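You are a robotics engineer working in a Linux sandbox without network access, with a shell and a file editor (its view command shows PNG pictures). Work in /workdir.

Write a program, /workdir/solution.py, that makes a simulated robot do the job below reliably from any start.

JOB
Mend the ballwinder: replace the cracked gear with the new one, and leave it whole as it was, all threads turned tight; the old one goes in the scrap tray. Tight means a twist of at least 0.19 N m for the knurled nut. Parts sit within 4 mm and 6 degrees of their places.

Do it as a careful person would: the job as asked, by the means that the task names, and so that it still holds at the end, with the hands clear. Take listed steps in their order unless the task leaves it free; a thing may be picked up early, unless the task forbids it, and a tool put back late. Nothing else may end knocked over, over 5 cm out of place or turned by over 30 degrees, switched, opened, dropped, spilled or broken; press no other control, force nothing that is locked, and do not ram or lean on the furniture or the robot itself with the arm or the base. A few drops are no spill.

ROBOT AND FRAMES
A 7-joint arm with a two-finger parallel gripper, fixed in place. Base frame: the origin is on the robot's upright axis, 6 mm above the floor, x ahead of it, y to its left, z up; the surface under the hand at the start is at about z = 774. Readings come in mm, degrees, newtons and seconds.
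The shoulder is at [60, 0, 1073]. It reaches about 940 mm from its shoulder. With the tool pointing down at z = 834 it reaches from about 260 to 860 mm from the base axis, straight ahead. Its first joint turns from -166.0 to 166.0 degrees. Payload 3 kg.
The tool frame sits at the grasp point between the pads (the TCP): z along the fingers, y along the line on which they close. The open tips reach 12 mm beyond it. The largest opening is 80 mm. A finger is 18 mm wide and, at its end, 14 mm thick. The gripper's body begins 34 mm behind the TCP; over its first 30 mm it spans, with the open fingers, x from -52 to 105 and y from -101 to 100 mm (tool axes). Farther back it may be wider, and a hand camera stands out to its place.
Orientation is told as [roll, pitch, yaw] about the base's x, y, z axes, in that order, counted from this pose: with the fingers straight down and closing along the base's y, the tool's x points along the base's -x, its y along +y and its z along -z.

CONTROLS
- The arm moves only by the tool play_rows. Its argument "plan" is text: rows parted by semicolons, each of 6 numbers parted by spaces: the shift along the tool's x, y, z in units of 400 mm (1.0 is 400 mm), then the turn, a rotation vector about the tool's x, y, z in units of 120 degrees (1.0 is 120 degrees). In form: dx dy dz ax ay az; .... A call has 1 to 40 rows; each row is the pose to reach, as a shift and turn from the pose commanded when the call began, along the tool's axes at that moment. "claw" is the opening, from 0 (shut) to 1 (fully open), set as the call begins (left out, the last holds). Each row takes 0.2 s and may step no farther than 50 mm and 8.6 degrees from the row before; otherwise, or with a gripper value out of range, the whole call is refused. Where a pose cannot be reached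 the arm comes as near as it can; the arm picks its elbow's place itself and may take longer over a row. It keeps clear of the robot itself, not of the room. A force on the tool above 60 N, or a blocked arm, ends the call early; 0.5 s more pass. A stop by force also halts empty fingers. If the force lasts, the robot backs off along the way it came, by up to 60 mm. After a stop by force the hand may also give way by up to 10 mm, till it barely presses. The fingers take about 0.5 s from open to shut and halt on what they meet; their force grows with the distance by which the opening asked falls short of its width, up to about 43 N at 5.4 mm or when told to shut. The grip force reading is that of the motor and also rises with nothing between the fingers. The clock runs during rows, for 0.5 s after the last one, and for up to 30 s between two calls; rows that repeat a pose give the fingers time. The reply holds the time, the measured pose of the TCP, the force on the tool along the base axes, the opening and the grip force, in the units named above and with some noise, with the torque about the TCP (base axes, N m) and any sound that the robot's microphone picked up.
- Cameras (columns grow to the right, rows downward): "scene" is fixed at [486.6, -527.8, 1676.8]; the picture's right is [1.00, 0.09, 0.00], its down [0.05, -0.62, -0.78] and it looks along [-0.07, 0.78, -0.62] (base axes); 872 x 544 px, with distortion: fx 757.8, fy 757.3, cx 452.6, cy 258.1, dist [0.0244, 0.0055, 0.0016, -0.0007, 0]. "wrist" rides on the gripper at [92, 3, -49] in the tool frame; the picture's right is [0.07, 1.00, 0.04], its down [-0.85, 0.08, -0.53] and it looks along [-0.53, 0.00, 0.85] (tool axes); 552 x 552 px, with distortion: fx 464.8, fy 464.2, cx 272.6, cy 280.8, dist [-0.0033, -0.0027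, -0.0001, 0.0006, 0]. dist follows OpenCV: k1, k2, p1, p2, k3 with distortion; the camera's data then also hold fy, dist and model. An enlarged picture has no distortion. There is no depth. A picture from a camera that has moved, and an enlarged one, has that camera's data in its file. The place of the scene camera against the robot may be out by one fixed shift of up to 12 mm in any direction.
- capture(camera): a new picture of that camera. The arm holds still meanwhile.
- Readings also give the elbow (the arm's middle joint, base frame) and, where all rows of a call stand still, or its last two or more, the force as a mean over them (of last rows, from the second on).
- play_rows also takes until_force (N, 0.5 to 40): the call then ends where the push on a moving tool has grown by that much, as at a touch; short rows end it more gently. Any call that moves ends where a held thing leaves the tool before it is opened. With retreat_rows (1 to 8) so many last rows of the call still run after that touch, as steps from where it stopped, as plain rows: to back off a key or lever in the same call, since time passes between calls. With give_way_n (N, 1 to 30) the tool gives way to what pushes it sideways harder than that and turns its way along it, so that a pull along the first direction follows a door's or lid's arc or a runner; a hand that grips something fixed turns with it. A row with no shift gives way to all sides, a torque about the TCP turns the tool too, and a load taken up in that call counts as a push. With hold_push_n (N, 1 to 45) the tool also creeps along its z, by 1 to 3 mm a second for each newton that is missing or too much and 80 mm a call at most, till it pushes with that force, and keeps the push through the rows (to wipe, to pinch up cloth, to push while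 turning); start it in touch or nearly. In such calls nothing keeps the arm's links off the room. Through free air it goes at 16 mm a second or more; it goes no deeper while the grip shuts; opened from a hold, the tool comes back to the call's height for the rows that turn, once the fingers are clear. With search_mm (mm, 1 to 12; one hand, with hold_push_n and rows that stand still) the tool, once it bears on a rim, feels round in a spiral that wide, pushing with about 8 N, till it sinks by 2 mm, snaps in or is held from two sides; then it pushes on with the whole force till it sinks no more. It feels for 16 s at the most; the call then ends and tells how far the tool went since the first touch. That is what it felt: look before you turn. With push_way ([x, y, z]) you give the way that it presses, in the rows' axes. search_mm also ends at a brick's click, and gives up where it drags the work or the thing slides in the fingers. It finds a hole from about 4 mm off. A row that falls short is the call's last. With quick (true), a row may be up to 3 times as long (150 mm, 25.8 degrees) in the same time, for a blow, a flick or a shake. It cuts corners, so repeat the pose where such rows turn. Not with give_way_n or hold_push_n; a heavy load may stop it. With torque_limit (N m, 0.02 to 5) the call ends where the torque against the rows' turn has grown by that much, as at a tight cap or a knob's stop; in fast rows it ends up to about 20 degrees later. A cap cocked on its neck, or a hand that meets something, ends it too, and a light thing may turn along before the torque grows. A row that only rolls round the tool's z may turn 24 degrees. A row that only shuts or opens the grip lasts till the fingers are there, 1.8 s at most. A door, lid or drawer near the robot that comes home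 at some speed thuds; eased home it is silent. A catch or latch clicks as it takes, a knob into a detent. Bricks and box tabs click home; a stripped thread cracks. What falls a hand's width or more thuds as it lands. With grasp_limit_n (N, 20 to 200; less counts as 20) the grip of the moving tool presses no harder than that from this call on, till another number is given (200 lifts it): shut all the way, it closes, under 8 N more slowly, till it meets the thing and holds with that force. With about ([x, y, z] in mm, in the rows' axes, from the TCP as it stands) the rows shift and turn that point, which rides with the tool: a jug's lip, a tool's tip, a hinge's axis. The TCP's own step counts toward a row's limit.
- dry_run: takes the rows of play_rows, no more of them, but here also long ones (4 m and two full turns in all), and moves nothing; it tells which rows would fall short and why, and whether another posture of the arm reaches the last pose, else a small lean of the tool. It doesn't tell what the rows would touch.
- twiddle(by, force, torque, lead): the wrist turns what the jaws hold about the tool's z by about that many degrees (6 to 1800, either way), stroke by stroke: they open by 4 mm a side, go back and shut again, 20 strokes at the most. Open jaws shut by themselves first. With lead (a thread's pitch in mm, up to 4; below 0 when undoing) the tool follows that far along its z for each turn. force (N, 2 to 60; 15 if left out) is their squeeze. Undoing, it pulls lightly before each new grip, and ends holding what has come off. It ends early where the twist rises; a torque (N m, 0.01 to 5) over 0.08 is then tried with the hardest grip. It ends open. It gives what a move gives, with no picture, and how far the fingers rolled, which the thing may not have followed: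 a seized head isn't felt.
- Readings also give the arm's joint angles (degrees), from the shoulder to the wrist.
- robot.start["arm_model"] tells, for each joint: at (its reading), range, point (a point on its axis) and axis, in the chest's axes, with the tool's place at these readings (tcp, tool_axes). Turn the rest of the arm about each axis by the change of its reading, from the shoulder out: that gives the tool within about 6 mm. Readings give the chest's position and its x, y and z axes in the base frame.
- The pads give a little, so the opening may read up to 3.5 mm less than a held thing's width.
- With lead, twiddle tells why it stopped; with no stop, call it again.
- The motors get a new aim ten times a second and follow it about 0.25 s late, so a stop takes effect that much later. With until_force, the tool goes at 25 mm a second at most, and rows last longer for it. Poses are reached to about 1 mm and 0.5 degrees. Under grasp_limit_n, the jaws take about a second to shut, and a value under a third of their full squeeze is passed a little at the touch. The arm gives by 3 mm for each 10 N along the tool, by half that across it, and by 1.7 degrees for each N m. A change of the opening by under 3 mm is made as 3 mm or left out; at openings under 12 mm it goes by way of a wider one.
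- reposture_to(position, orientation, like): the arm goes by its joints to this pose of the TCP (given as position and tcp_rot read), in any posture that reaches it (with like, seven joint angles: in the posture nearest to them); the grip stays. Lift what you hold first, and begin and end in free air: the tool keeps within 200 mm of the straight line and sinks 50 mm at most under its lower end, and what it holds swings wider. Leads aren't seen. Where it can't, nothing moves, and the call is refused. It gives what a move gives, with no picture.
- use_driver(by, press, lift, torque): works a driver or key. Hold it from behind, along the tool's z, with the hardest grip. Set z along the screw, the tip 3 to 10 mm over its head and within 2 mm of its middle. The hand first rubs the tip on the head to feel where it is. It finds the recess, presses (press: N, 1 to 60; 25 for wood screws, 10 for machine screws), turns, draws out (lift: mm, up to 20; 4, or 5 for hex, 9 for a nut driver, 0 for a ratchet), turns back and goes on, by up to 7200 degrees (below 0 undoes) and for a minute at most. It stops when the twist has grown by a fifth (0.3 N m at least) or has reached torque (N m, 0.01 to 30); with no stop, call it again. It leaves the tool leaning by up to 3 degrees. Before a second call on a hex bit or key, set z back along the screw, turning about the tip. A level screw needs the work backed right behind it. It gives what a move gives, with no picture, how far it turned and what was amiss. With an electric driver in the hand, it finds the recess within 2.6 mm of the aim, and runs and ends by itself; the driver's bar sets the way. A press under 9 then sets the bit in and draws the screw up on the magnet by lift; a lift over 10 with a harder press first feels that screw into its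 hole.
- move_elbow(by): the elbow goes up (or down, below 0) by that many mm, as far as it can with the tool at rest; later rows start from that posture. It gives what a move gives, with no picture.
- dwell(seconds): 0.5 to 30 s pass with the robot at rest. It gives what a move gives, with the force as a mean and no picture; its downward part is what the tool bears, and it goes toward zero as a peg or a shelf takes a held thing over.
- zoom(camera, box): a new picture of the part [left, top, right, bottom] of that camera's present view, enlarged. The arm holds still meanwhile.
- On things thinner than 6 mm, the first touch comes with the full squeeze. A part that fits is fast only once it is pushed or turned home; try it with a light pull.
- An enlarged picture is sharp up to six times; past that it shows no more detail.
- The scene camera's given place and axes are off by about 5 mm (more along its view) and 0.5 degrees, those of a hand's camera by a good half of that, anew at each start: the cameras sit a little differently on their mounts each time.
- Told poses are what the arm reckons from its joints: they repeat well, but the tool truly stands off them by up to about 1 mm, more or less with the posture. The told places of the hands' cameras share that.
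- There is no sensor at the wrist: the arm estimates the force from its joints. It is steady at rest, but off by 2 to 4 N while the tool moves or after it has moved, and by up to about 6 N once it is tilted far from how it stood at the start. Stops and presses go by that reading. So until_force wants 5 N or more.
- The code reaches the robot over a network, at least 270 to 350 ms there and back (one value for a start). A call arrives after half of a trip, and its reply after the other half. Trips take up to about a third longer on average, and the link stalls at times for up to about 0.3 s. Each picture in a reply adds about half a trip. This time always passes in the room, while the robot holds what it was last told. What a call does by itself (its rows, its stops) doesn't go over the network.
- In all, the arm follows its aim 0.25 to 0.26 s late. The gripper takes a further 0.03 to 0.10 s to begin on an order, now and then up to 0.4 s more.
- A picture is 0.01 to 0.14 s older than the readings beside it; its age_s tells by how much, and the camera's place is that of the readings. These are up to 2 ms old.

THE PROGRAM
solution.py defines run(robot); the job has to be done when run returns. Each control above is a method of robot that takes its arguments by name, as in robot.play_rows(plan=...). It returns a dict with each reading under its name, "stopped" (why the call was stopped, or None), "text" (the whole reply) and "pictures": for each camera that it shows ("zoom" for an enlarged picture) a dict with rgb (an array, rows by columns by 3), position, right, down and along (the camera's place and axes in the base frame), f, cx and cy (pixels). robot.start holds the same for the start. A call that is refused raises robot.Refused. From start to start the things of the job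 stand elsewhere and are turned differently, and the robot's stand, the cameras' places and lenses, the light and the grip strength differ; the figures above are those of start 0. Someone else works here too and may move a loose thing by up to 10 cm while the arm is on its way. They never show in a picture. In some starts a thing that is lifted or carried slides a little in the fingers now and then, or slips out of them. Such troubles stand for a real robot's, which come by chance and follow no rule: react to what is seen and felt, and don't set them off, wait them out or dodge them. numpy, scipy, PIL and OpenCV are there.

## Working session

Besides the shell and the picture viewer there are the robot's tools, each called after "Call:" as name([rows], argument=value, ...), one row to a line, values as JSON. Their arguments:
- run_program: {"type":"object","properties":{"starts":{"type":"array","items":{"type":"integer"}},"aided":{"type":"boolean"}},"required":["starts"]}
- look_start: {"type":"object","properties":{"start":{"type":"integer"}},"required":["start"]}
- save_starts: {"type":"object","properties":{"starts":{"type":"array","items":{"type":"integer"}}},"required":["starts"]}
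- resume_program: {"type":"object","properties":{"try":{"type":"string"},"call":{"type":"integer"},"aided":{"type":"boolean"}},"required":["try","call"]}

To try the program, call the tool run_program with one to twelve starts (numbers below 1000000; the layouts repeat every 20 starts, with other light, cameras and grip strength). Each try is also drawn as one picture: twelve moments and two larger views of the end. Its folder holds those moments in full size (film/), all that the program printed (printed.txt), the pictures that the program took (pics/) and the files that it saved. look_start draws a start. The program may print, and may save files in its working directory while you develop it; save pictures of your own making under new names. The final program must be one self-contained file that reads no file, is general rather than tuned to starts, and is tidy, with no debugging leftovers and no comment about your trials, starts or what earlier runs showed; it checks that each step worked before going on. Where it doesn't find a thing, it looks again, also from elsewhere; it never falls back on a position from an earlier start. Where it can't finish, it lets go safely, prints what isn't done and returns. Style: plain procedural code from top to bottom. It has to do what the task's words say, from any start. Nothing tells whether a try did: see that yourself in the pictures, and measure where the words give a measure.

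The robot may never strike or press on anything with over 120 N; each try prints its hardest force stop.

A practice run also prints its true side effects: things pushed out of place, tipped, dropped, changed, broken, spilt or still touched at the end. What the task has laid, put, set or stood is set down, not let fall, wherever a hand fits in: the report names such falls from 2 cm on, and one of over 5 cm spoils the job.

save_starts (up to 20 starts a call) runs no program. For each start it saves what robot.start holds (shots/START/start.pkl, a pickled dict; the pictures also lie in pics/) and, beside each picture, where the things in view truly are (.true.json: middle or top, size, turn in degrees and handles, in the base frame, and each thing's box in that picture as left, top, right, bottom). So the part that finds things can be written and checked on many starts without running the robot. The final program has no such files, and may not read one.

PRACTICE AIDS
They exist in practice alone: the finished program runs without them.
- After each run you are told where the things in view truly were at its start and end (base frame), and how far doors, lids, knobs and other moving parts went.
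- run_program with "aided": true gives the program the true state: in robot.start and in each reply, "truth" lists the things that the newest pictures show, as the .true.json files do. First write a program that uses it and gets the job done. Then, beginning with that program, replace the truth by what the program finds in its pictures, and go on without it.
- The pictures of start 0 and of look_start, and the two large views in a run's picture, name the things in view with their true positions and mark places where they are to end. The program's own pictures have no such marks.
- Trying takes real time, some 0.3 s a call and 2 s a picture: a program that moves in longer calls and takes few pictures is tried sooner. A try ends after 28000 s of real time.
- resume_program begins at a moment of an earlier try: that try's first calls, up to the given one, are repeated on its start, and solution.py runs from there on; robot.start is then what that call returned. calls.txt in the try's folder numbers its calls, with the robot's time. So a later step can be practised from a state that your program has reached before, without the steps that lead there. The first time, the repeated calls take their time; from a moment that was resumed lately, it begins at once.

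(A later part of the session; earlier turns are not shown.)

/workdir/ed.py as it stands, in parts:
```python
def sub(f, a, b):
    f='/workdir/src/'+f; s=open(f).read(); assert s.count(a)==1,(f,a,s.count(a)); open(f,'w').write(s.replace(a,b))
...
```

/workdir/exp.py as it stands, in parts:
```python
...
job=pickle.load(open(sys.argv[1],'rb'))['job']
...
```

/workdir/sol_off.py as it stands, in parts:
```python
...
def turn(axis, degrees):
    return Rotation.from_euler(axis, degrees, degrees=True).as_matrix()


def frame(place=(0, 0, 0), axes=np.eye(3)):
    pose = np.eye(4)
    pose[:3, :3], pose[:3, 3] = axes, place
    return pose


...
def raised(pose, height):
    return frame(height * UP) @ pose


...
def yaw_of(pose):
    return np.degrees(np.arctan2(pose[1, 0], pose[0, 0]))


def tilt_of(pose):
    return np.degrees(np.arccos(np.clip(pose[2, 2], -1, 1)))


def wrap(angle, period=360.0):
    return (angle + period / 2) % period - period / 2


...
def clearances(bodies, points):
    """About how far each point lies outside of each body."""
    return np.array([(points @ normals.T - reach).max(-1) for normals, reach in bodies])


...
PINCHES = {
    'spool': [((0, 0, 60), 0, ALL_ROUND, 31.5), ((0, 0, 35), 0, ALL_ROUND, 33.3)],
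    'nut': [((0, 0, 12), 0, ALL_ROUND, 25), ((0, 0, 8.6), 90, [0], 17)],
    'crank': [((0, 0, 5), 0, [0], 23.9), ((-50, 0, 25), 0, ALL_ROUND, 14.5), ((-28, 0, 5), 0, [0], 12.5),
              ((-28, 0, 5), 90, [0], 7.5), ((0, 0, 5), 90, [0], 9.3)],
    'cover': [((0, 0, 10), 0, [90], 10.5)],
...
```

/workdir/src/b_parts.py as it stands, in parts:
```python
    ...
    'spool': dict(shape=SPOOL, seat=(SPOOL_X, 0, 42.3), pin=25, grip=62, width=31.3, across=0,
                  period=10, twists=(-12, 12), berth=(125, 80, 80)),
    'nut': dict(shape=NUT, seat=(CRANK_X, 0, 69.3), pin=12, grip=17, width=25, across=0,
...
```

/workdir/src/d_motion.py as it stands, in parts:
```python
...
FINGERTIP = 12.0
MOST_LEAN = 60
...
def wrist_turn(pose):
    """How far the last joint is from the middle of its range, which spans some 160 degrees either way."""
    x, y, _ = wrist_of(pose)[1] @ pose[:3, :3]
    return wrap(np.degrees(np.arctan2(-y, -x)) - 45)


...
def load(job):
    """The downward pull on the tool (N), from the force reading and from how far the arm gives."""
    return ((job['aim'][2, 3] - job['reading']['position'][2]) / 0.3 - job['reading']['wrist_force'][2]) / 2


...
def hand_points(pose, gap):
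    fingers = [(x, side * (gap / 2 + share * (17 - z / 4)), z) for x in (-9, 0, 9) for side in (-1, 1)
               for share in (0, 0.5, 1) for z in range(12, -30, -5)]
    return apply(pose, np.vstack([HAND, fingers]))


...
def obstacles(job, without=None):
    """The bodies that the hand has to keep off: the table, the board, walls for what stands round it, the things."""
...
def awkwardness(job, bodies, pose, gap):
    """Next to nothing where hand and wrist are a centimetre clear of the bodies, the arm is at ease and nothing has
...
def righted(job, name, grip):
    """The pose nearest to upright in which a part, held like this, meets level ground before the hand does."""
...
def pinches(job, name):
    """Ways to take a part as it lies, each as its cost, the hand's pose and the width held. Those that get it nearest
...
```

```bash
cd /workdir && cat src/c_vision.py; cat lg.py rl.py rd.sh build.py
```

```text
# ---------------------------------------------------------------- matching shapes to pictures

def tool_pose(reading):
    return frame(reading['position'], turn('xyz', reading['tcp_rot']) @ FINGERS_DOWN)


def edge_maps(image):
    """For eight directions, how much of an edge lies within two pixels of each pixel (0 to 1)."""
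    dx, dy = (cv2.Sobel(image, -1, *order, scale=1 / 8) for order in ((1, 0), (0, 1)))
    slopes = [np.linalg.norm(np.cos(a) * dx + np.sin(a) * dy, axis=2) for a in np.arange(8) * np.pi / 8]
    clean = [np.maximum(slopes[k] - 1.5 * slopes[k - 4], 0).astype(np.float32) for k in range(8)]
    maps = [cv2.blur(cv2.dilate(edge ** 2 / (edge ** 2 + 12), np.ones((3, 3))), (3, 3)) for edge in clean]
    return np.pad(maps, ((0, 0), (1, 1), (1, 1)), constant_values=0.2)


def take_picture(job, camera):
    picture, reading = job['robot'].capture(camera=camera)['pictures'][camera], job['reading']
    left, _, right = np.linalg.svd(np.c_[picture['right'], picture['down'], picture['along']])
    gap = reading['gripper_width'] / 2
    finger = solid(rectangle(-12, 12, gap - 0.5, gap + 30, -34), rectangle(-10, 10, gap - 0.5, gap + 16, 13))
    fingers = placed(joined(finger, placed(finger, level((0, 0, 0), 180))), tool_pose(reading))
    image = cv2.GaussianBlur(np.asarray(picture['rgb'], np.float32), (0, 0), 0.8)
    return dict(camera=camera, image=image, edges=edge_maps(image),
                told=frame(picture['position'], left @ right), hiding=fingers['bodies'],
                focal=np.array([picture['f'], picture.get('fy', picture['f'])]),
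                centre=np.array([picture['cx'], picture['cy']]), dist=picture.get('dist', np.zeros(5)))


def shrunk(view, factor):
    """The picture with fewer pixels, in which a rough pose is near enough to be found."""
    image = cv2.resize(view['image'], None, fx=factor, fy=factor, interpolation=cv2.INTER_AREA)
    image = cv2.GaussianBlur(image, (0, 0), 0.81 - 0.8 * factor ** 2)
    return dict(view, image=image, edges=edge_maps(image), focal=view['focal'] * factor,
                centre=(view['centre'] + 0.5) * factor - 0.5)


def eye_of(job, view):
    return view['told'] @ job['mount'] if view['camera'] == 'wrist' else view['told']


def project(job, view, points):
    eye = eye_of(job, view)
    local = (points - eye[:3, 3]) @ eye[:3, :3]
    depth = np.maximum(local[..., 2], 1.0)
    x, y = local[..., 0] / depth, local[..., 1] / depth
    k1, k2, p1, p2, _ = view['dist']
    r2 = np.minimum(x * x + y * y, 1.0)
    gain = 1 + k1 * r2 + k2 * r2 * r2 + np.clip(2 * (p1 * y + p2 * x), -0.1, 0.1)
    return np.stack([x * gain + p2 * r2, y * gain + p1 * r2], -1) * view['focal'] + view['centre']


def in_picture(view, pixels, margin=3):
    return np.all((pixels > margin) & (pixels < np.array(view['image'].shape[1::-1]) - 1 - margin), -1)


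def hidden(bodies, points, eye):
    behind = np.zeros(len(points), bool)
    for normals, reach in bodies:
        slope = (eye - points) @ normals.T
        cut = (reach - 0.1 - points @ normals.T) / np.where(abs(slope) < 1e-9, 1e-9, slope)
        behind |= np.where(slope < 0, cut, 0).max(1, initial=0) < np.where(slope >= 0, cut, 1).min(1, initial=1)
    return behind


def behind(job, view, shape, pose):
    """The same picture, knowing that this shape hides a part of it."""
    return dict(view, hiding=view['hiding'] + placed(screen(shape), sized(job, pose))['bodies'])


def in_sight(job, view, points):
    return in_picture(view, project(job, view, points)) & ~hidden(view['hiding'], points, eye_of(job, view)[:3, 3])


def colours_at(view, pixels):
    grid = pixels.astype(np.float32).reshape(len(pixels), -1, 2)
    colours = cv2.remap(view['image'], grid, None, cv2.INTER_CUBIC, borderMode=cv2.BORDER_REPLICATE)
    return colours.reshape(*pixels.shape[:-1], 3)


def outline(job, view, shape, pose, count=600, whole=False):
    """Points spread over the edges that the shape shows, and those edges' normals in the picture. Unless the
    whole is asked for, only the points that are in the picture and not behind something else."""
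    to_base = sized(job, pose)
    eye = apply(np.linalg.inv(to_base), eye_of(job, view)[:3, 3])
    left, right = (np.sum((eye - shape['start']) * shape[side], 1) > 0 for side in ('left', 'right'))
    shown = (left != right) | (left & shape['crease'])
    start, end = shape['start'][shown], shape['end'][shown]
    run_of = project(job, view, apply(to_base, end)) - project(job, view, apply(to_base, start))
    lengths = np.clip(np.linalg.norm(run_of, axis=1), 1e-6, 900)
    total = np.cumsum(lengths)
    marks = np.arange(0, total[-1], max(2.5, total[-1] / count))
    edge = np.searchsorted(total, marks)
    points = end[edge] + (start - end)[edge] * ((total[edge] - marks) / lengths[edge])[:, None]
    seen = (whole or in_sight(job, view, apply(to_base, points))) & ~hidden(shape['bodies'], points, eye)
    return points[seen], (unit(run_of)[edge, ::-1] * [-1, 1])[seen]


def edge_shares(job, view, points, normals, shifts, count):
    """For each shift, how well some of an outline's points then lie on the picture's edges."""
    eye, maps, every = eye_of(job, view), view['edges'], max(1, len(points) // count)
    local = np.float32((points[::every] - eye[:3, 3]) @ eye[:3, :3]).T[:, :, None]
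    local = local + np.float32(eye[:3, :3].T @ shifts.T)[:, None]
    columns, rows = (np.clip(local[k] / local[2] * float(view['focal'][k]) + float(view['centre'][k] + 1.5),
                             0, maps.shape[2 - k] - 1).astype(np.int32) for k in (0, 1))
    direction = np.int32(np.round(np.arctan2(normals[::every, 1:], normals[::every, :1]) * 8 / np.pi) % 8)
    return maps.take((direction * maps.shape[1] + rows) * maps.shape[2] + columns).mean(0) - 0.5 / np.sqrt(len(points))


def search(job, views, shape, poses, shifts, keep):
    """The few poses, out of every pose with every shift, whose outline lies best on the pictures' edges."""
    found = []
    for pose in poses:
        outlines = [outline(job, view, shape, pose, 260, whole=shifts.max() > 20) for view in views]
        if min(len(points) for points, _ in outlines) < 12:
            continue
        left = shifts
        for count, survivors in ((20, 10 + len(shifts) // 20), (260, 1)):
            scores = sum(edge_shares(job, view, apply(sized(job, pose), points), normals, left, count)
                         for view, (points, normals) in zip(views, outlines))
            left = left[np.argsort(-scores)[:survivors]]
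        found.append((scores.max(), frame(left[0]) @ pose))
    best = []
    for _, pose in sorted(found, key=lambda item: -item[0]):
        if len(best) < keep and all(np.abs((pose - other)[:3] * [25, 25, 25, 1]).max() > 3 for other in best):
            best.append(pose)
    return best


def nearest_edges(view, pixels, normals, reach):
    """How far along each normal the likeliest edge lies, and how much it is to be trusted (0 to 1)."""
    steps = np.arange(-reach - 1.5, reach + 1.6, 0.5)
    lines = pixels[:, None] + normals[:, None] * steps[:, None]
    aside = (normals[:, ::-1] * [1, -1])[:, None]
    before, middle, after = (colours_at(view, lines + k * aside) for k in (-1, 0, 1))
    profile = (before + middle + after) / 3
    slope = np.linalg.norm(profile[:, 2:] - profile[:, :-2], axis=2)
    askew = np.linalg.norm(after - before, axis=2)[:, 2:-2] / 2
    low, peak, high = slope[:, :-2], slope[:, 1:-1], slope[:, 2:]
    strength = np.where((peak > low) & (peak >= high) & (peak > 1.7 * askew) & (peak > 1.5), peak, 0)
    offsets = steps[2:-2] + np.clip(0.25 * (low - high) / np.minimum(low - 2 * peak + high, -1e-6), -0.5, 0.5)
    choice = np.arange(len(pixels)), np.argmax(strength ** 0.6 * np.exp(-2 * (offsets / reach) ** 2), 1)
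    return offsets[choice], strength[choice] ** 2 / (strength[choice] ** 2 + 9)


def misfits(job, view, shape, trials, reach):
    """For the outline at the first pose: how its points move at the others, and the nearest edges."""
    points, normals = outline(job, view, shape, trials[0])
    if len(points) < 12:
        return np.zeros((0, len(trials) - 1)), np.zeros(0), np.zeros(0)
    pixels = np.array([project(job, view, apply(sized(job, trial), points)) for trial in trials])
    return np.sum((pixels[1:] - pixels[0]) * normals, 2).T, *nearest_edges(view, pixels[0], normals, reach)


def fit(job, views, shape, pose, spread, axes=np.eye(3)):
    """Slides the outline onto the pictures' edges; spread tells how freely each shift and turn (along the
    axes) may go. Gives the share of the outline that lies on an edge, and the pose."""
    basis = np.kron(np.eye(2), axes) * np.asarray(spread, float)
    change = np.zeros(6)
    for reach in (6, 4, 3, 2, 2):
        trials = [nudged(pose, basis @ (change + step)) for step in np.vstack([np.zeros(6), 0.01 * np.eye(6)])]
        rows, offsets, trust = map(np.concatenate, zip(*[misfits(job, view, shape, trials, reach) for view in views]))
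        if not len(rows):
            return 0.0, pose
        rows, step = rows / 0.01, np.zeros(6)
        for _ in range(5):
            weight = trust / (1 + ((offsets - rows @ step) / (0.4 * reach)) ** 2) ** 2
            step = np.linalg.solve(rows.T * weight @ rows + np.eye(6), rows.T @ (weight * offsets) - change)
        change += step
    return float(np.mean(trust * (abs(offsets - rows @ step) < 1))), nudged(pose, basis @ change)


def best_of(fits):
    return max(fits, key=lambda item: item[0], default=(0.0, None))


def share_in_sight(job, views, shape, pose):
    seen, whole = (sum(len(outline(job, view, shape, pose, whole=flag)[0]) for view in views) for flag in (False, True))
    return seen / whole


def square_grid(half, step):
    line = np.arange(-np.ceil(half / step), np.ceil(half / step) + 1) * step
    return np.stack(np.meshgrid(line, line, 0.0, indexing='ij'), -1).reshape(-1, 3)


def match(job, view, shape, guess, reach, swing, spread=(3, 3, 0.3, 0, 0, 3)):
    """Fits of the shape within reach (mm) and swing (degrees about the upright) of the guess."""
    step = 3.5 * np.linalg.norm(guess[:3, 3] - view['told'][:3, 3]) / view['focal'][0]
    radius = np.linalg.norm((shape['start'] @ guess[:3, :3].T)[:, :2], axis=1).max()
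    turns = np.linspace(-swing, swing, 1 + 2 * int(np.ceil(np.radians(swing) * radius / (1.8 * step))))
    tiles = square_grid(max(reach - 50, 0), 100)
    poses = [nudged(guess, np.r_[tile, 0, 0, angle]) for tile in tiles for angle in turns
             if in_picture(view, project(job, view, guess[:3, 3] + tile), -60)]
    rough = search(job, [view], shape, poses, square_grid(min(reach, 50), step), 2 if reach < 20 else 6)
    return [(quality * min(1, (4 if reach < 20 else 2) * share_in_sight(job, [view], shape, pose)), pose)
            for quality, pose in (fit(job, [view], shape, pose, spread) for pose in rough)]


def black_share(job, views, points):
    """The share of the points that look black or dark grey."""
    black = [False]
    for view in views:
        colours = colours_at(view, project(job, view, points))[in_sight(job, view, points)]
        light, white = colours.max(1), np.percentile(view['image'][::8, ::8], 95)
        black += list((light < 0.6 * white) & (colours.min(1) > 0.65 * light - 6))
    return np.mean(black)


def tooth_wave(job, view, pose, radius, teeth):
    """The ripple of light along a gear's teeth, as a complex number: angle 0 if one lies on the pose's x axis."""
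    angles = np.linspace(0, 2 * np.pi, 24 * teeth, endpoint=False)
    face = np.full(len(angles), 7.6 * (apply(np.linalg.inv(pose), view['told'][:3, 3])[2] > 0))
    wave = 0
    for ring in (radius - 1, radius, radius + 1):
        points = apply(sized(job, pose), np.c_[ring * np.cos(angles), ring * np.sin(angles), face])
        light = colours_at(view, project(job, view, points))[:, 0].clip(1).reshape(teeth, 24) ** 2
        seen = in_sight(job, view, points).reshape(teeth, 24).all(1, keepdims=True)
        wave += np.mean((seen * light / light.mean(1, keepdims=True)).ravel() * np.exp(1j * teeth * angles)) / 3
    return wave
import sys,re
# compact log view: lg.py run [from_call to_call] [-r for rows]
run=sys.argv[1]; a=int(sys.argv[2]) if len(sys.argv)>2 else 0; b=int(sys.argv[3]) if len(sys.argv)>3 else 9999
rows='-r' in sys.argv; n=0
out=''
for l in open(f'/workdir/runs/{run}/log.txt'):
    m=re.match(r'(\d+) (rows|picture)',l)
    if m: n=int(m[1])
    if not a<=n<=b: continue
    l=re.sub(r'\s+',' ',l).strip().replace('[ ','[').replace(' ]',']').replace("'",'').replace(',','').replace(' []','').replace(' {}','')
    if m and m[2]=='rows':
        if rows: out+='\n'+l[:230]
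    elif m: out+=f' |p{n}'
    elif l.startswith('>>'): out+=f'\n{n} '+l
    else: out+='; '+l
print(out)
# rl.py run [from to]: recovery log only
import sys,re
a=int(sys.argv[2]) if len(sys.argv)>2 else 34; b=int(sys.argv[3]) if len(sys.argv)>3 else 9999; n=0; out=''; last=''
for l in open(f'/workdir/runs/{sys.argv[1]}/log.txt'):
    m=re.match(r'(\d+) (rows|picture)',l)
    if m: n=int(m[1]); continue
    if not a<=n<=b: continue
    l=re.sub(r"array|[()',]|tilt|err",'',l); l=re.sub(r'\s+',' ',l).strip().replace('[ ','[').replace(' ]',']')
    if l.startswith('!!'):
        if l!=last: out+=f'\n{n} '+l[3:40]
        last=l
    elif l.startswith('scan'): out+=f' |{n} '+l[5:].replace('False','U').replace('True','F'); last=''
    elif l.startswith('BASE'): out+=' '+l
    elif l.startswith('dry'): out+=' d'
    elif l.startswith('>> pick'): out+=f' |{n} pick'
    elif l.startswith('INHAND') and '-i' in sys.argv: out+=' '+l
print(sys.argv[1],out)
# rd.sh count salt : dev build with random test drops, without the final tightening
python3 build.py dev; cat >> solution.py <<EOT
def run(robot):
    rng = np.random.default_rng(int(abs(sum(robot.start['position'])) * 10) + $2)
    every = [(n, 'park') for n in ('spool', 'nut', 'crank', 'cover')] + [('old gear', 'scrap')] + [(n, 'mount') for n in ('new gear', 'cover', 'spool', 'crank', 'nut')]
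    DROPS[:] = [every[k] + (round(rng.random(), 2),) for k in sorted(rng.choice(10, $1, replace=False))]
    print(DROPS)
    STEPS[-1] = (mount, lambda job, name: job['fitted'].get(name, 99) < 9, 'nut')
    _run(_Spy(robot))
EOT
import glob,sys
fs=sorted(glob.glob('/workdir/src/[0a-y]_*.py'))
if 'dev' in sys.argv: fs.append('/workdir/src/z_dev.py')
out='/workdir/'+('sol_off.py' if 'off' in sys.argv else 'solution.py')
open(out,'w').write(''.join(open(f).read() for f in fs).rstrip()+'\n')
```

```bash
cd /workdir && python3 rl.py 035_start16 | tail -60; grep -h load runs/035_start*/log.txt | sort | uniq -c | sort -k3 -n | awk '{printf "%s:%s ", $3,$1}'
```

```text
035_start16  |37 tray U 0.8 0 0 [0.8 0.4 -1.7]
109 the nut slipped out of the fingers |121 nut U 0.77 0 0 [0.3 0.5 0.6] |121 nut F 0.78 0 0 [0.3 0.5 0.6]
130 the crank slipped out of the fingers |141 crank U 0.26 9 90 [-1.5 10.9 8.7] |141 crank F 0.73 90 90 [0.8 -0.1 0.5] |141 pick |162 crank U 0.28 7 90 [-5. 11.7 9.1] |162 crank F 0.7 90 90 [-0.1 0.5 0.5] |162 pick |183 crank U 0.27 7 90 [-2.8 10.6 8.] |183 crank F 0.72 90 90 [0.8 0.2 0.7] |183 pick |204 crank U 0.25 7 90 [-5.9 13.8 9.7] |204 crank F 0.73 90 90 [0.9 0. 0.5] |204 pick |225 crank U 0.23 1 90 [-1.8 6.7 5.8] |225 crank F 0.73 90 90 [0.5 0.8 0.6] |225 pick
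232 the crank slipped out of the fingers |244 crank U 0.77 0 0 [0.2 0.4 0.6] |244 crank F 0.77 0 0 [0.2 0.4 0.6] |244 pick
283 the old gear slipped out of the finge |294 old gear U 0.74 0 0 [0.2 0.7 1.] |294 old gear F 0.74 0 0 [0.2 0.7 1.]
334 the cover slipped out of the fingers |345 cover U 0.86 3 3 [0.3 0.2 0.] |345 cover F 0.86 3 3 [0.3 0.2 0.] |345 pick
345 the hand cannot get there |348 pick |351 pick |354 pick |357 pick |360 pick |363 pick |366 pick |369 pick |372 pick |375 pick
-1.2:1 -0.9:2 -0.7:1 -0.6:2 -0.3:2 -0.2:2 -0.1:1 0.1:3 0.2:3 0.3:2 0.4:4 0.5:3 0.6:3 0.7:3 1.0:1 1.1:3 1.6:2 1.7:1 1.9:2 2.0:1 3.4:1 4.1:1 4.2:1 4.8:1 4.9:1 5.0:2 5.2:1 5.4:1 5.5:2 5.6:1 5.7:3 5.9:1 6.2:3 6.3:2 6.4:5 6.5:2 6.6:1 6.7:3 6.9:1 7.1:3 7.2:3 7.5:1 
```

```bash
cd /workdir && python3 lg.py 035_start16 141 205 -r | cut -c1-170 | head -90
```

```text
 |p141; scan crank (False 0.26 (tilt 9 90 err array([-1.5 10.9 8.7]))); scan crank (True 0.73 (tilt 90 90 err array([0.8 -0.1 0.5])))
141 >> park crank
141 >> pick_up crank
143 rows 7 {claw: 0.24} t 396.1 [160.8 489.7 915.7] [-0.2 7.1 -163.8] F [-0.3 -0.8 -0.7] Tz 0.01 w 19.6
144 rows 28 {until_force: 8.0} t 402.5 [161.3 489.8 798.9] [-0.1 7.1 -163.6] F [-0.1 0.0 -0.8] Tz -0.06 w 19.6; lower 0.0
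145 rows 1 {claw: 0.0 grasp_limit_n: 200.0} t 403.7 [161.2 489.7 799.0] [-0.1 7.1 -163.6] F [-0.1 -0.1 -0.8] Tz -0.05 w 9.6 [mean force: [-0.14 -0.08 -0.81]]
146 rows 10 {until_force: 8.0} t 406.5 [161.4 489.1 826.8] [-0.1 7.1 -163.6] F [-0.2 -0.4 -1.3] Tz -0.12 w 9.6; feel False short by 0.0; load 0.6
148 rows 8 t 409.3 [173.3 485.3 922.0] [-0.3 0.0 -150.1] F [-0.1 0.1 -1.3] Tz -0.08 w 9.6 |p149
150 rows 36 {until_force: 8.0} t 417.2 [173.4 485.9 797.6] [0.2 0.2 -150.1] F [-0.3 -1.4 0.9] Tz 0.07 w 9.6 ["stopped in row 33: the force on the tool changed by as much 
151 rows 1 {claw: 0.27 grasp_limit_n: 200.0} t 418.5 [173.5 485.8 797.6] [0.2 0.2 -150.1] F [-0.5 -1.2 -0.7] Tz 0.07 w 21.8 [mean force: [-0.48 -1.2 -0.61]]
152 rows 6 {until_force: 8.0} t 420.5 [173.0 485.1 826.7] [0.2 0.2 -150.1] F [0.7 0.0 -1.3] Tz -0.16 w 21.8; feel False short by 0.0
153 rows 3 t 421.9 [173.0 485.4 914.2] [0.2 0.2 -150.1] F [-0.4 -0.2 -1.1] Tz 0.09 w 21.8
153 >> locate crank
153 >> seek crank
154 rows 21 {claw: 1.0} t 427.3 [96.9 496.0 991.2] [0.0 0.1 54.1] F [0.8 0.1 -0.4] Tz -0.03 w 79.9
155 rows 8 {claw: 1.0} t 429.7 [65.9 499.9 1021.6] [0.0 -0.2 -7.8] F [0.4 -0.6 -0.5] Tz 0.08 w 79.9 |p156
157 rows 11 {claw: 1.0} t 433.2 [143.5 388.3 1021.6] [0.3 0.0 72.2] F [1.0 -0.3 -0.4] Tz -0.03 w 79.9 |p158
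159 rows 11 {claw: 1.0} t 436.9 [266.5 444.3 1021.8] [0.2 -0.1 152.4] F [-0.2 -0.5 -1.7] Tz -0.05 w 79.9 |p160
161 rows 11 {claw: 1.0} t 441.7 [232.1 576.6 1021.9] [0.3 -0.1 -127.8] F [0.8 -0.1 -0.5] Tz 0.05 w 79.9 |p162; scan crank (False 0.28 (tilt 7 90 err array([-5.  11.7 9.1]
162 >> park crank
162 >> pick_up crank
164 rows 4 {claw: 0.24} t 474.1 [174.2 486.2 913.8] [0.0 1.6 -150.3] F [0.6 -0.1 -0.2] Tz 0.0 w 19.2
165 rows 27 {until_force: 8.0} t 480.2 [174.0 486.2 799.8] [0.1 1.5 -150.1] F [0.7 0.6 -1.0] Tz -0.09 w 19.2; lower 0.0
166 rows 1 {claw: 0.0 grasp_limit_n: 200.0} t 481.5 [173.9 486.2 799.7] [0.1 1.5 -150.1] F [0.6 0.5 -0.9] Tz -0.09 w 9.6 [mean force: [0.66 0.53 -0.94]]
167 rows 10 {until_force: 8.0} t 484.3 [174.5 486.3 826.9] [0.1 1.5 -150.1] F [0.2 0.4 -1.6] Tz -0.02 w 9.6; feel False short by 0.0; load 0.7
169 rows 6 t 486.7 [172.7 485.2 923.7] [0.1 -0.1 -150.1] F [0.6 0.1 -1.2] Tz -0.03 w 9.6 |p170
171 rows 36 {until_force: 8.0} t 494.5 [173.3 485.1 799.3] [-0.1 0.8 -150.1] F [0.1 -0.3 -0.6] Tz 0.0 w 9.6 ["stopped in row 32: the force on the tool changed by as much 
172 rows 1 {claw: 0.27 grasp_limit_n: 200.0} t 495.7 [173.2 485.1 799.2] [-0.1 0.8 -150.1] F [0.1 -0.5 -0.9] Tz 0.0 w 21.8 [mean force: [0.12 -0.5 -0.83]]
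173 rows 6 {until_force: 8.0} t 497.7 [172.8 485.1 829.5] [-0.1 0.8 -150.1] F [0.4 0.5 -1.1] Tz -0.1 w 21.8; feel False short by 0.0
174 rows 3 t 499.1 [173.3 485.1 914.2] [-0.1 0.9 -150.1] F [1.0 -0.4 -1.0] Tz -0.07 w 21.8
174 >> locate crank
174 >> seek crank
175 rows 21 {claw: 1.0} t 505.0 [96.8 495.4 991.3] [-0.2 0.2 54.4] F [0.9 0.7 -1.1] Tz 0.08 w 79.5
176 rows 8 {claw: 1.0} t 507.4 [66.1 499.3 1022.2] [-0.2 -0.1 -7.7] F [0.5 -0.6 -1.1] Tz 0.03 w 79.5 |p177
178 rows 11 {claw: 1.0} t 511.0 [143.4 388.2 1021.6] [0.1 -0.2 72.6] F [1.2 0.3 -1.5] Tz -0.02 w 79.5 |p179
180 rows 10 {claw: 1.0} t 514.3 [266.5 444.0 1021.4] [0.1 -0.1 152.4] F [-0.1 -0.8 -0.7] Tz -0.07 w 79.5 |p181
182 rows 10 {claw: 1.0} t 518.4 [232.4 576.0 1022.2] [0.2 0.0 -127.7] F [0.9 -0.5 -0.3] Tz 0.11 w 79.5 |p183; scan crank (False 0.27 (tilt 7 90 err array([-2.8 10.6 8.]))
183 >> park crank
183 >> pick_up crank
185 rows 4 {claw: 0.24} t 550.8 [172.5 484.6 913.9] [-0.2 1.5 -150.2] F [-0.4 0.7 -1.4] Tz 0.01 w 18.9
186 rows 27 {until_force: 8.0} t 557.0 [172.7 484.7 799.6] [-0.1 1.4 -150.1] F [0.1 0.5 -0.5] Tz -0.03 w 18.9; lower 0.0
187 rows 1 {claw: 0.0 grasp_limit_n: 200.0} t 558.2 [172.7 484.7 799.7] [-0.1 1.4 -150.1] F [0.2 0.5 -0.7] Tz -0.02 w 9.6 [mean force: [0.18 0.47 -0.56]]
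188 rows 10 {until_force: 8.0} t 561.0 [172.7 484.8 827.6] [-0.1 1.4 -150.1] F [-0.3 0.1 -0.8] Tz -0.2 w 9.6; feel False short by 0.0; load -0.6
190 rows 6 t 563.4 [172.4 484.8 923.0] [-0.1 -0.1 -150.1] F [0.8 -0.1 -2.5] Tz 0.0 w 9.6 |p191
192 rows 35 {until_force: 8.0} t 571.1 [173.0 484.4 799.6] [-0.1 -0.1 -150.1] F [0.3 0.0 -1.7] Tz -0.06 w 9.6 ["stopped in row 32: the force on the tool changed by as muc
193 rows 1 {claw: 0.27 grasp_limit_n: 200.0} t 572.4 [173.0 484.7 799.6] [-0.1 0.0 -150.1] F [0.0 0.0 -1.2] Tz -0.07 w 21.8 [mean force: [0.02 0.03 -1.18]]
194 rows 6 {until_force: 8.0} t 574.4 [173.4 484.9 828.6] [-0.1 0.0 -150.1] F [1.9 0.7 -1.1] Tz 0.01 w 21.8; feel False short by 0.0
195 rows 3 t 575.8 [173.1 485.3 913.8] [-0.1 0.0 -150.1] F [0.3 0.2 -0.2] Tz -0.06 w 21.8
195 >> locate crank
195 >> seek crank
196 rows 21 {claw: 1.0} t 581.6 [96.8 494.7 990.8] [-0.2 0.0 54.4] F [0.2 -0.3 -0.4] Tz 0.05 w 79.5
197 rows 8 {claw: 1.0} t 584.0 [65.3 499.0 1021.9] [-0.1 -0.3 -8.0] F [0.6 0.2 -1.3] Tz 0.04 w 79.5 |p198
199 rows 11 {claw: 1.0} t 587.5 [141.9 387.4 1021.3] [0.1 0.0 72.7] F [-0.6 -0.1 -1.5] Tz -0.03 w 79.5 |p200
201 rows 10 {claw: 1.0} t 590.9 [265.9 444.4 1021.2] [0.1 -0.3 152.3] F [-0.3 -0.5 -0.7] Tz -0.08 w 79.5 |p202
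203 rows 11 {claw: 1.0} t 595.8 [231.8 575.1 1021.9] [0.2 -0.1 -127.9] F [0.9 -0.3 -1.4] Tz 0.02 w 79.5 |p204; scan crank (False 0.25 (tilt 7 90 err array([-5.9 13.8 9.7]
204 >> park crank
204 >> pick_up crank
```

```bash
cd /workdir && cat exp.py; python3 build.py off; python3 exp.py runs/035_start16/p170.pkl <<'E'
job['held']=None
name='crank'
print(job['where'][name].round(2), np.linalg.inv(job['board'])@job['where'][name][:,3])
for n,p in job['where'].items(): print(n,(np.linalg.inv(job['board'])@p[:,3]).round())
bodies=obstacles(job)
for point, roll, yaws, width in PINCHES[name]:
    out=[]
    for yaw, lean, flip in itertools.product(yaws, range(0, 360, 6), (0, 180)):
        axes = turn('yxz', (lean, roll, yaw)) @ turn('z', flip)
        held = frame(np.array(point) * job['scale'] - 7 * axes[:, 2], axes)
        tool, gap = job['where'][name] @ held, width * job['scale'] + 10
        if tilt_of(tool) < 179 - MOST_LEAN or abs(tool[2, 1]) > 0.5: continue
        cost = max(awkwardness(job, bodies, raised(tool, rise), gap) for rise in (0, 10, 25))
        left = tilt_of(righted(job, name, np.linalg.inv(held)))
        room=clearances(bodies, hand_points(tool,gap)).min(1)
        out.append((round(cost+8*left),round(cost),round(left),round(180-tilt_of(tool)),yaw,flip,round(wrist_turn(tool)),[(int(k),round(room[k],1)) for k in np.where(room<10)[0]]))
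    print(point,roll); [print('  ',o) for o in sorted(out)[:5]]
E
```

```text
# exp.py pkl < body : builds a dev solution that starts from a saved job
import sys,os,pickle,base64,textwrap
os.system('python3 /workdir/build.py dev')
job=pickle.load(open(sys.argv[1],'rb'))['job']
body=sys.stdin.read()
open('/workdir/solution.py','a').write(f'''
import base64
def tell(job, tag, *names):
    r = job['reading']
    print(tag, r['position'], r['tcp_rot'], 'F', r['wrist_force'], 'Tz', r['ft_torque'][2], 'w', r['gripper_width'], (r['stopped'] or '')[:150],
          *[f"{{k}}{{[int(x) for x in t['centre']]}} y{{t['yaw']:.0f}} t{{t['tilt']}} f{{t['foot_top_z'][0]:.0f}};" for k in names for t in r['truth'] if k in t['name'] and 'centre' in t])
def run(robot):
    job = _pk.loads(base64.b64decode({base64.b64encode(pickle.dumps(job))!r}))
    job.update(robot=_Spy(robot), reading=robot.start, aim=tool_pose(robot.start))
'''+textwrap.indent(body,'    '))
```

```bash
cd /workdir && cat > ox.py <<'E'
# ox.py pkl < body : offline experiment with a saved job
import sys,os,pickle
os.system('python3 /workdir/build.py off')
from sol_off import *
np.set_printoptions(suppress=True, linewidth=200, legacy='1.25')
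D=pickle.load(open(sys.argv[1],'rb')); job=D['job']
exec(sys.stdin.read())
E
cat > pin_dbg.txt <<'E'
job['held']=None
for n,p in job['where'].items(): print(n,(np.linalg.inv(job['board'])@p[:,3]).round(), round(wrap(yaw_of(p)-yaw_of(job['board']))), round(tilt_of(p)))
bodies=obstacles(job)
for point, roll, yaws, width in PINCHES[name]:
    out=[]
    for yaw, lean, flip in itertools.product(yaws, range(0, 360, 6), (0, 180)):
        axes = turn('yxz', (lean, roll, yaw)) @ turn('z', flip)
        held = frame(np.array(point) * job['scale'] - 7 * axes[:, 2], axes)
        tool, gap = job['where'][name] @ held, width * job['scale'] + 10
        if tilt_of(tool) < 179 - MOST_LEAN or abs(tool[2, 1]) > 0.5: continue
        cost = max(awkwardness(job, bodies, raised(tool, rise), gap) for rise in (0, 10, 25))
        left = tilt_of(righted(job, name, np.linalg.inv(held)))
        room=clearances(bodies, hand_points(tool,gap)).min(1)
        out.append((round(cost+8*left),round(cost),round(left),round(180-tilt_of(tool)),yaw,flip,round(wrist_turn(tool)),[(int(k),round(room[k],1)) for k in np.where(room<10)[0]]))
    print(point,roll); [print('  ',o) for o in sorted(out)[:5]]
E
(echo "name='crank'"; cat pin_dbg.txt) | python3 ox.py runs/035_start16/p170.pkl
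```

```text
winder [ -1. -13.   0.   1.] -5 0
new gear [165. -47.   0.   1.] 1 0
tray [-244.   51.   -3.    1.] 8 0
spool [ 125. -190.  -23.    1.] -150 0
nut [-232. -166.  -23.    1.] -104 0
crank [ -68. -162.  -10.    1.] 30 90
(0, 0, 5) 0
(-50, 0, 25) 0
   (1995, 1755, 30, 7, 90, 0, -12, [(0, -0.6), (39, 6.8), (40, 7.5), (41, 4.6), (42, 4.5)])
   (2082, 1842, 30, 8, 75, 0, 1, [(0, -0.7), (39, 6.8), (40, 7.5), (41, 4.7), (42, 4.6)])
   (2813, 2621, 24, 9, 90, 0, -7, [(0, -1.4), (39, 8.1), (40, 7.0), (41, 4.6), (42, 4.6)])
   (2901, 2709, 24, 10, 75, 0, 5, [(0, -1.5), (39, 7.9), (40, 7.0), (41, 4.7), (42, 4.5)])
   (2977, 2689, 36, 10, 90, 0, -15, [(0, -1.5), (39, 6.2), (40, 6.5), (41, 4.6), (42, 4.6)])
(-28, 0, 5) 0
(-28, 0, 5) 90
   (842, 122, 90, 1, 0, 0, 84, [(0, 5.4), (39, 5.3), (40, 4.8), (41, 5.8), (42, 4.2)])
   (843, 123, 90, 7, 0, 0, 79, [(0, 4.5), (39, 6.8), (40, 4.8), (41, 5.7), (42, 4.0)])
   (846, 126, 90, 1, 0, 180, -96, [(0, 5.4), (39, 5.3), (40, 4.8), (41, 5.8), (42, 4.2)])
   (847, 127, 90, 7, 0, 180, -101, [(0, 4.5), (39, 6.8), (40, 4.8), (41, 5.7), (42, 4.0)])
   (863, 143, 90, 13, 0, 0, 73, [(0, 3.6), (39, 6.3), (40, 4.8), (41, 5.8), (42, 3.3)])
(0, 0, 5) 90
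   (768, 48, 90, 1, 0, 0, 87, [(0, 9.0), (39, 4.6), (40, 5.8)])
   (769, 49, 90, 5, 0, 0, 91, [(0, 8.5), (39, 4.6), (40, 5.8)])
   (770, 50, 90, 7, 0, 0, 82, [(0, 8.1), (39, 4.6), (40, 5.8)])
   (771, 51, 90, 1, 0, 180, -93, [(0, 9.0), (39, 4.6), (40, 5.8)])
   (772, 52, 90, 5, 0, 180, -89, [(0, 8.5), (39, 4.6), (40, 5.8)])
```

```bash
cd /workdir && cp -r src src_v5 && python3 - <<'E'
from ed import *
sub('src/d_motion.py',"""        for yaw, lean, flip in itertools.product(yaws, range(0, 360, 6), (0, 180)):
            axes = turn('yxz', (lean, roll, yaw)) @ turn('z', flip)
            held = frame(np.array(point) * job['scale'] - 7 * axes[:, 2], axes)""","""        for yaw, lean, flip, depth in itertools.product(yaws, range(0, 360, 6), (0, 180), (5, 2)):
            axes = turn('yxz', (lean, roll, yaw)) @ turn('z', flip)
            held = frame(np.array(point) * job['scale'] - (FINGERTIP - depth) * axes[:, 2], axes)""")
sub('src/d_motion.py',"""                left = tilt_of(righted(job, name, np.linalg.inv(held)))
                choices.append((cost + 8 * left + 100 * abs(tool[2, 1]) - tilt_of(tool) / 5, tool, gap - 10))""","""                cost += 8 * tilt_of(righted(job, name, np.linalg.inv(held))) - 30 * depth
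                choices.append((cost + 100 * abs(tool[2, 1]) - tilt_of(tool) / 5, tool, gap - 10))""")
sub('src/b_parts.py',"berth=(125, 80, 80)","berth=(145, 80, 80)")
E
python3 ox.py runs/035_start16/p170.pkl <<'E'
import time
job['held']=None
for name in 'crank','spool','new gear':
    t=time.time(); c=sorted(pinches(job,name),key=lambda c:c[0]); print(time.time()-t,[(round(a),round(w,1)) for a,b,w in c[:8]])
E
python3 build.py dev
```

```text
1.5395972728729248 [(732, 9.5), (734, 9.5), (736, 9.5), (736, 9.5), (738, 9.5), (740, 9.5), (741, 9.5), (743, 9.5)]
6.3598480224609375 [(20, 32.1), (21, 32.1), (21, 32.1), (21, 32.1), (21, 32.1), (21, 32.1), (22, 32.1), (22, 32.1)]
6.152738809585571 [(162, 15.8), (162, 15.8), (163, 15.8), (163, 15.8), (175, 15.8), (184, 15.8), (186, 15.8), (200, 15.8)]Traceback (most recent call last):
  File "<stdin>", line 2, in <module>
  File "/workdir/ed.py", line 2, in sub
    f='/workdir/src/'+f; s=open(f).read(); assert s.count(a)==1,(f,a,s.count(a)); open(f,'w').write(s.replace(a,b))
                           ~~~~^^^
FileNotFoundError: [Errno 2] No such file or directory: '/workdir/src/src/d_motion.py'
```

```bash
cd /workdir && python3 - <<'E'
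from ed import *
sub('d_motion.py',"""        for yaw, lean, flip in itertools.product(yaws, range(0, 360, 6), (0, 180)):
            axes = turn('yxz', (lean, roll, yaw)) @ turn('z', flip)
            held = frame(np.array(point) * job['scale'] - 7 * axes[:, 2], axes)""","""        for yaw, lean, flip, depth in itertools.product(yaws, range(0, 360, 6), (0, 180), (5, 2)):
            axes = turn('yxz', (lean, roll, yaw)) @ turn('z', flip)
            held = frame(np.array(point) * job['scale'] - (FINGERTIP - depth) * axes[:, 2], axes)""")
sub('d_motion.py',"""                left = tilt_of(righted(job, name, np.linalg.inv(held)))
                choices.append((cost + 8 * left + 100 * abs(tool[2, 1]) - tilt_of(tool) / 5, tool, gap - 10))""","""                cost += 8 * tilt_of(righted(job, name, np.linalg.inv(held))) - 50 * depth
                choices.append((cost + 100 * abs(tool[2, 1]) - tilt_of(tool) / 5, tool, gap - 10))""")
sub('b_parts.py',"berth=(125, 80, 80)","berth=(145, 80, 80)")
E
python3 ox.py runs/035_start16/p170.pkl <<'E'
import time
job['held']=None
for name in 'crank','spool','new gear':
    t=time.time(); c=sorted(pinches(job,name),key=lambda c:c[0]); print(time.time()-t,[(round(a),round(w,1)) for a,b,w in c[:8]])
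E
python3 build.py dev
```

```text
3.057727813720703 [(210, 14.8), (213, 14.8), (250, 14.8), (251, 14.8), (322, 14.8), (350, 14.8), (482, 9.5), (484, 9.5)]
13.136860609054565 [(-230, 32.1), (-229, 32.1), (-229, 32.1), (-229, 32.1), (-229, 32.1), (-229, 32.1), (-228, 32.1), (-228, 32.1)]
12.573569774627686 [(-88, 15.8), (-88, 15.8), (-87, 15.8), (-87, 15.8), (-75, 15.8), (-66, 15.8), (-64, 15.8), (-50, 15.8)]
```

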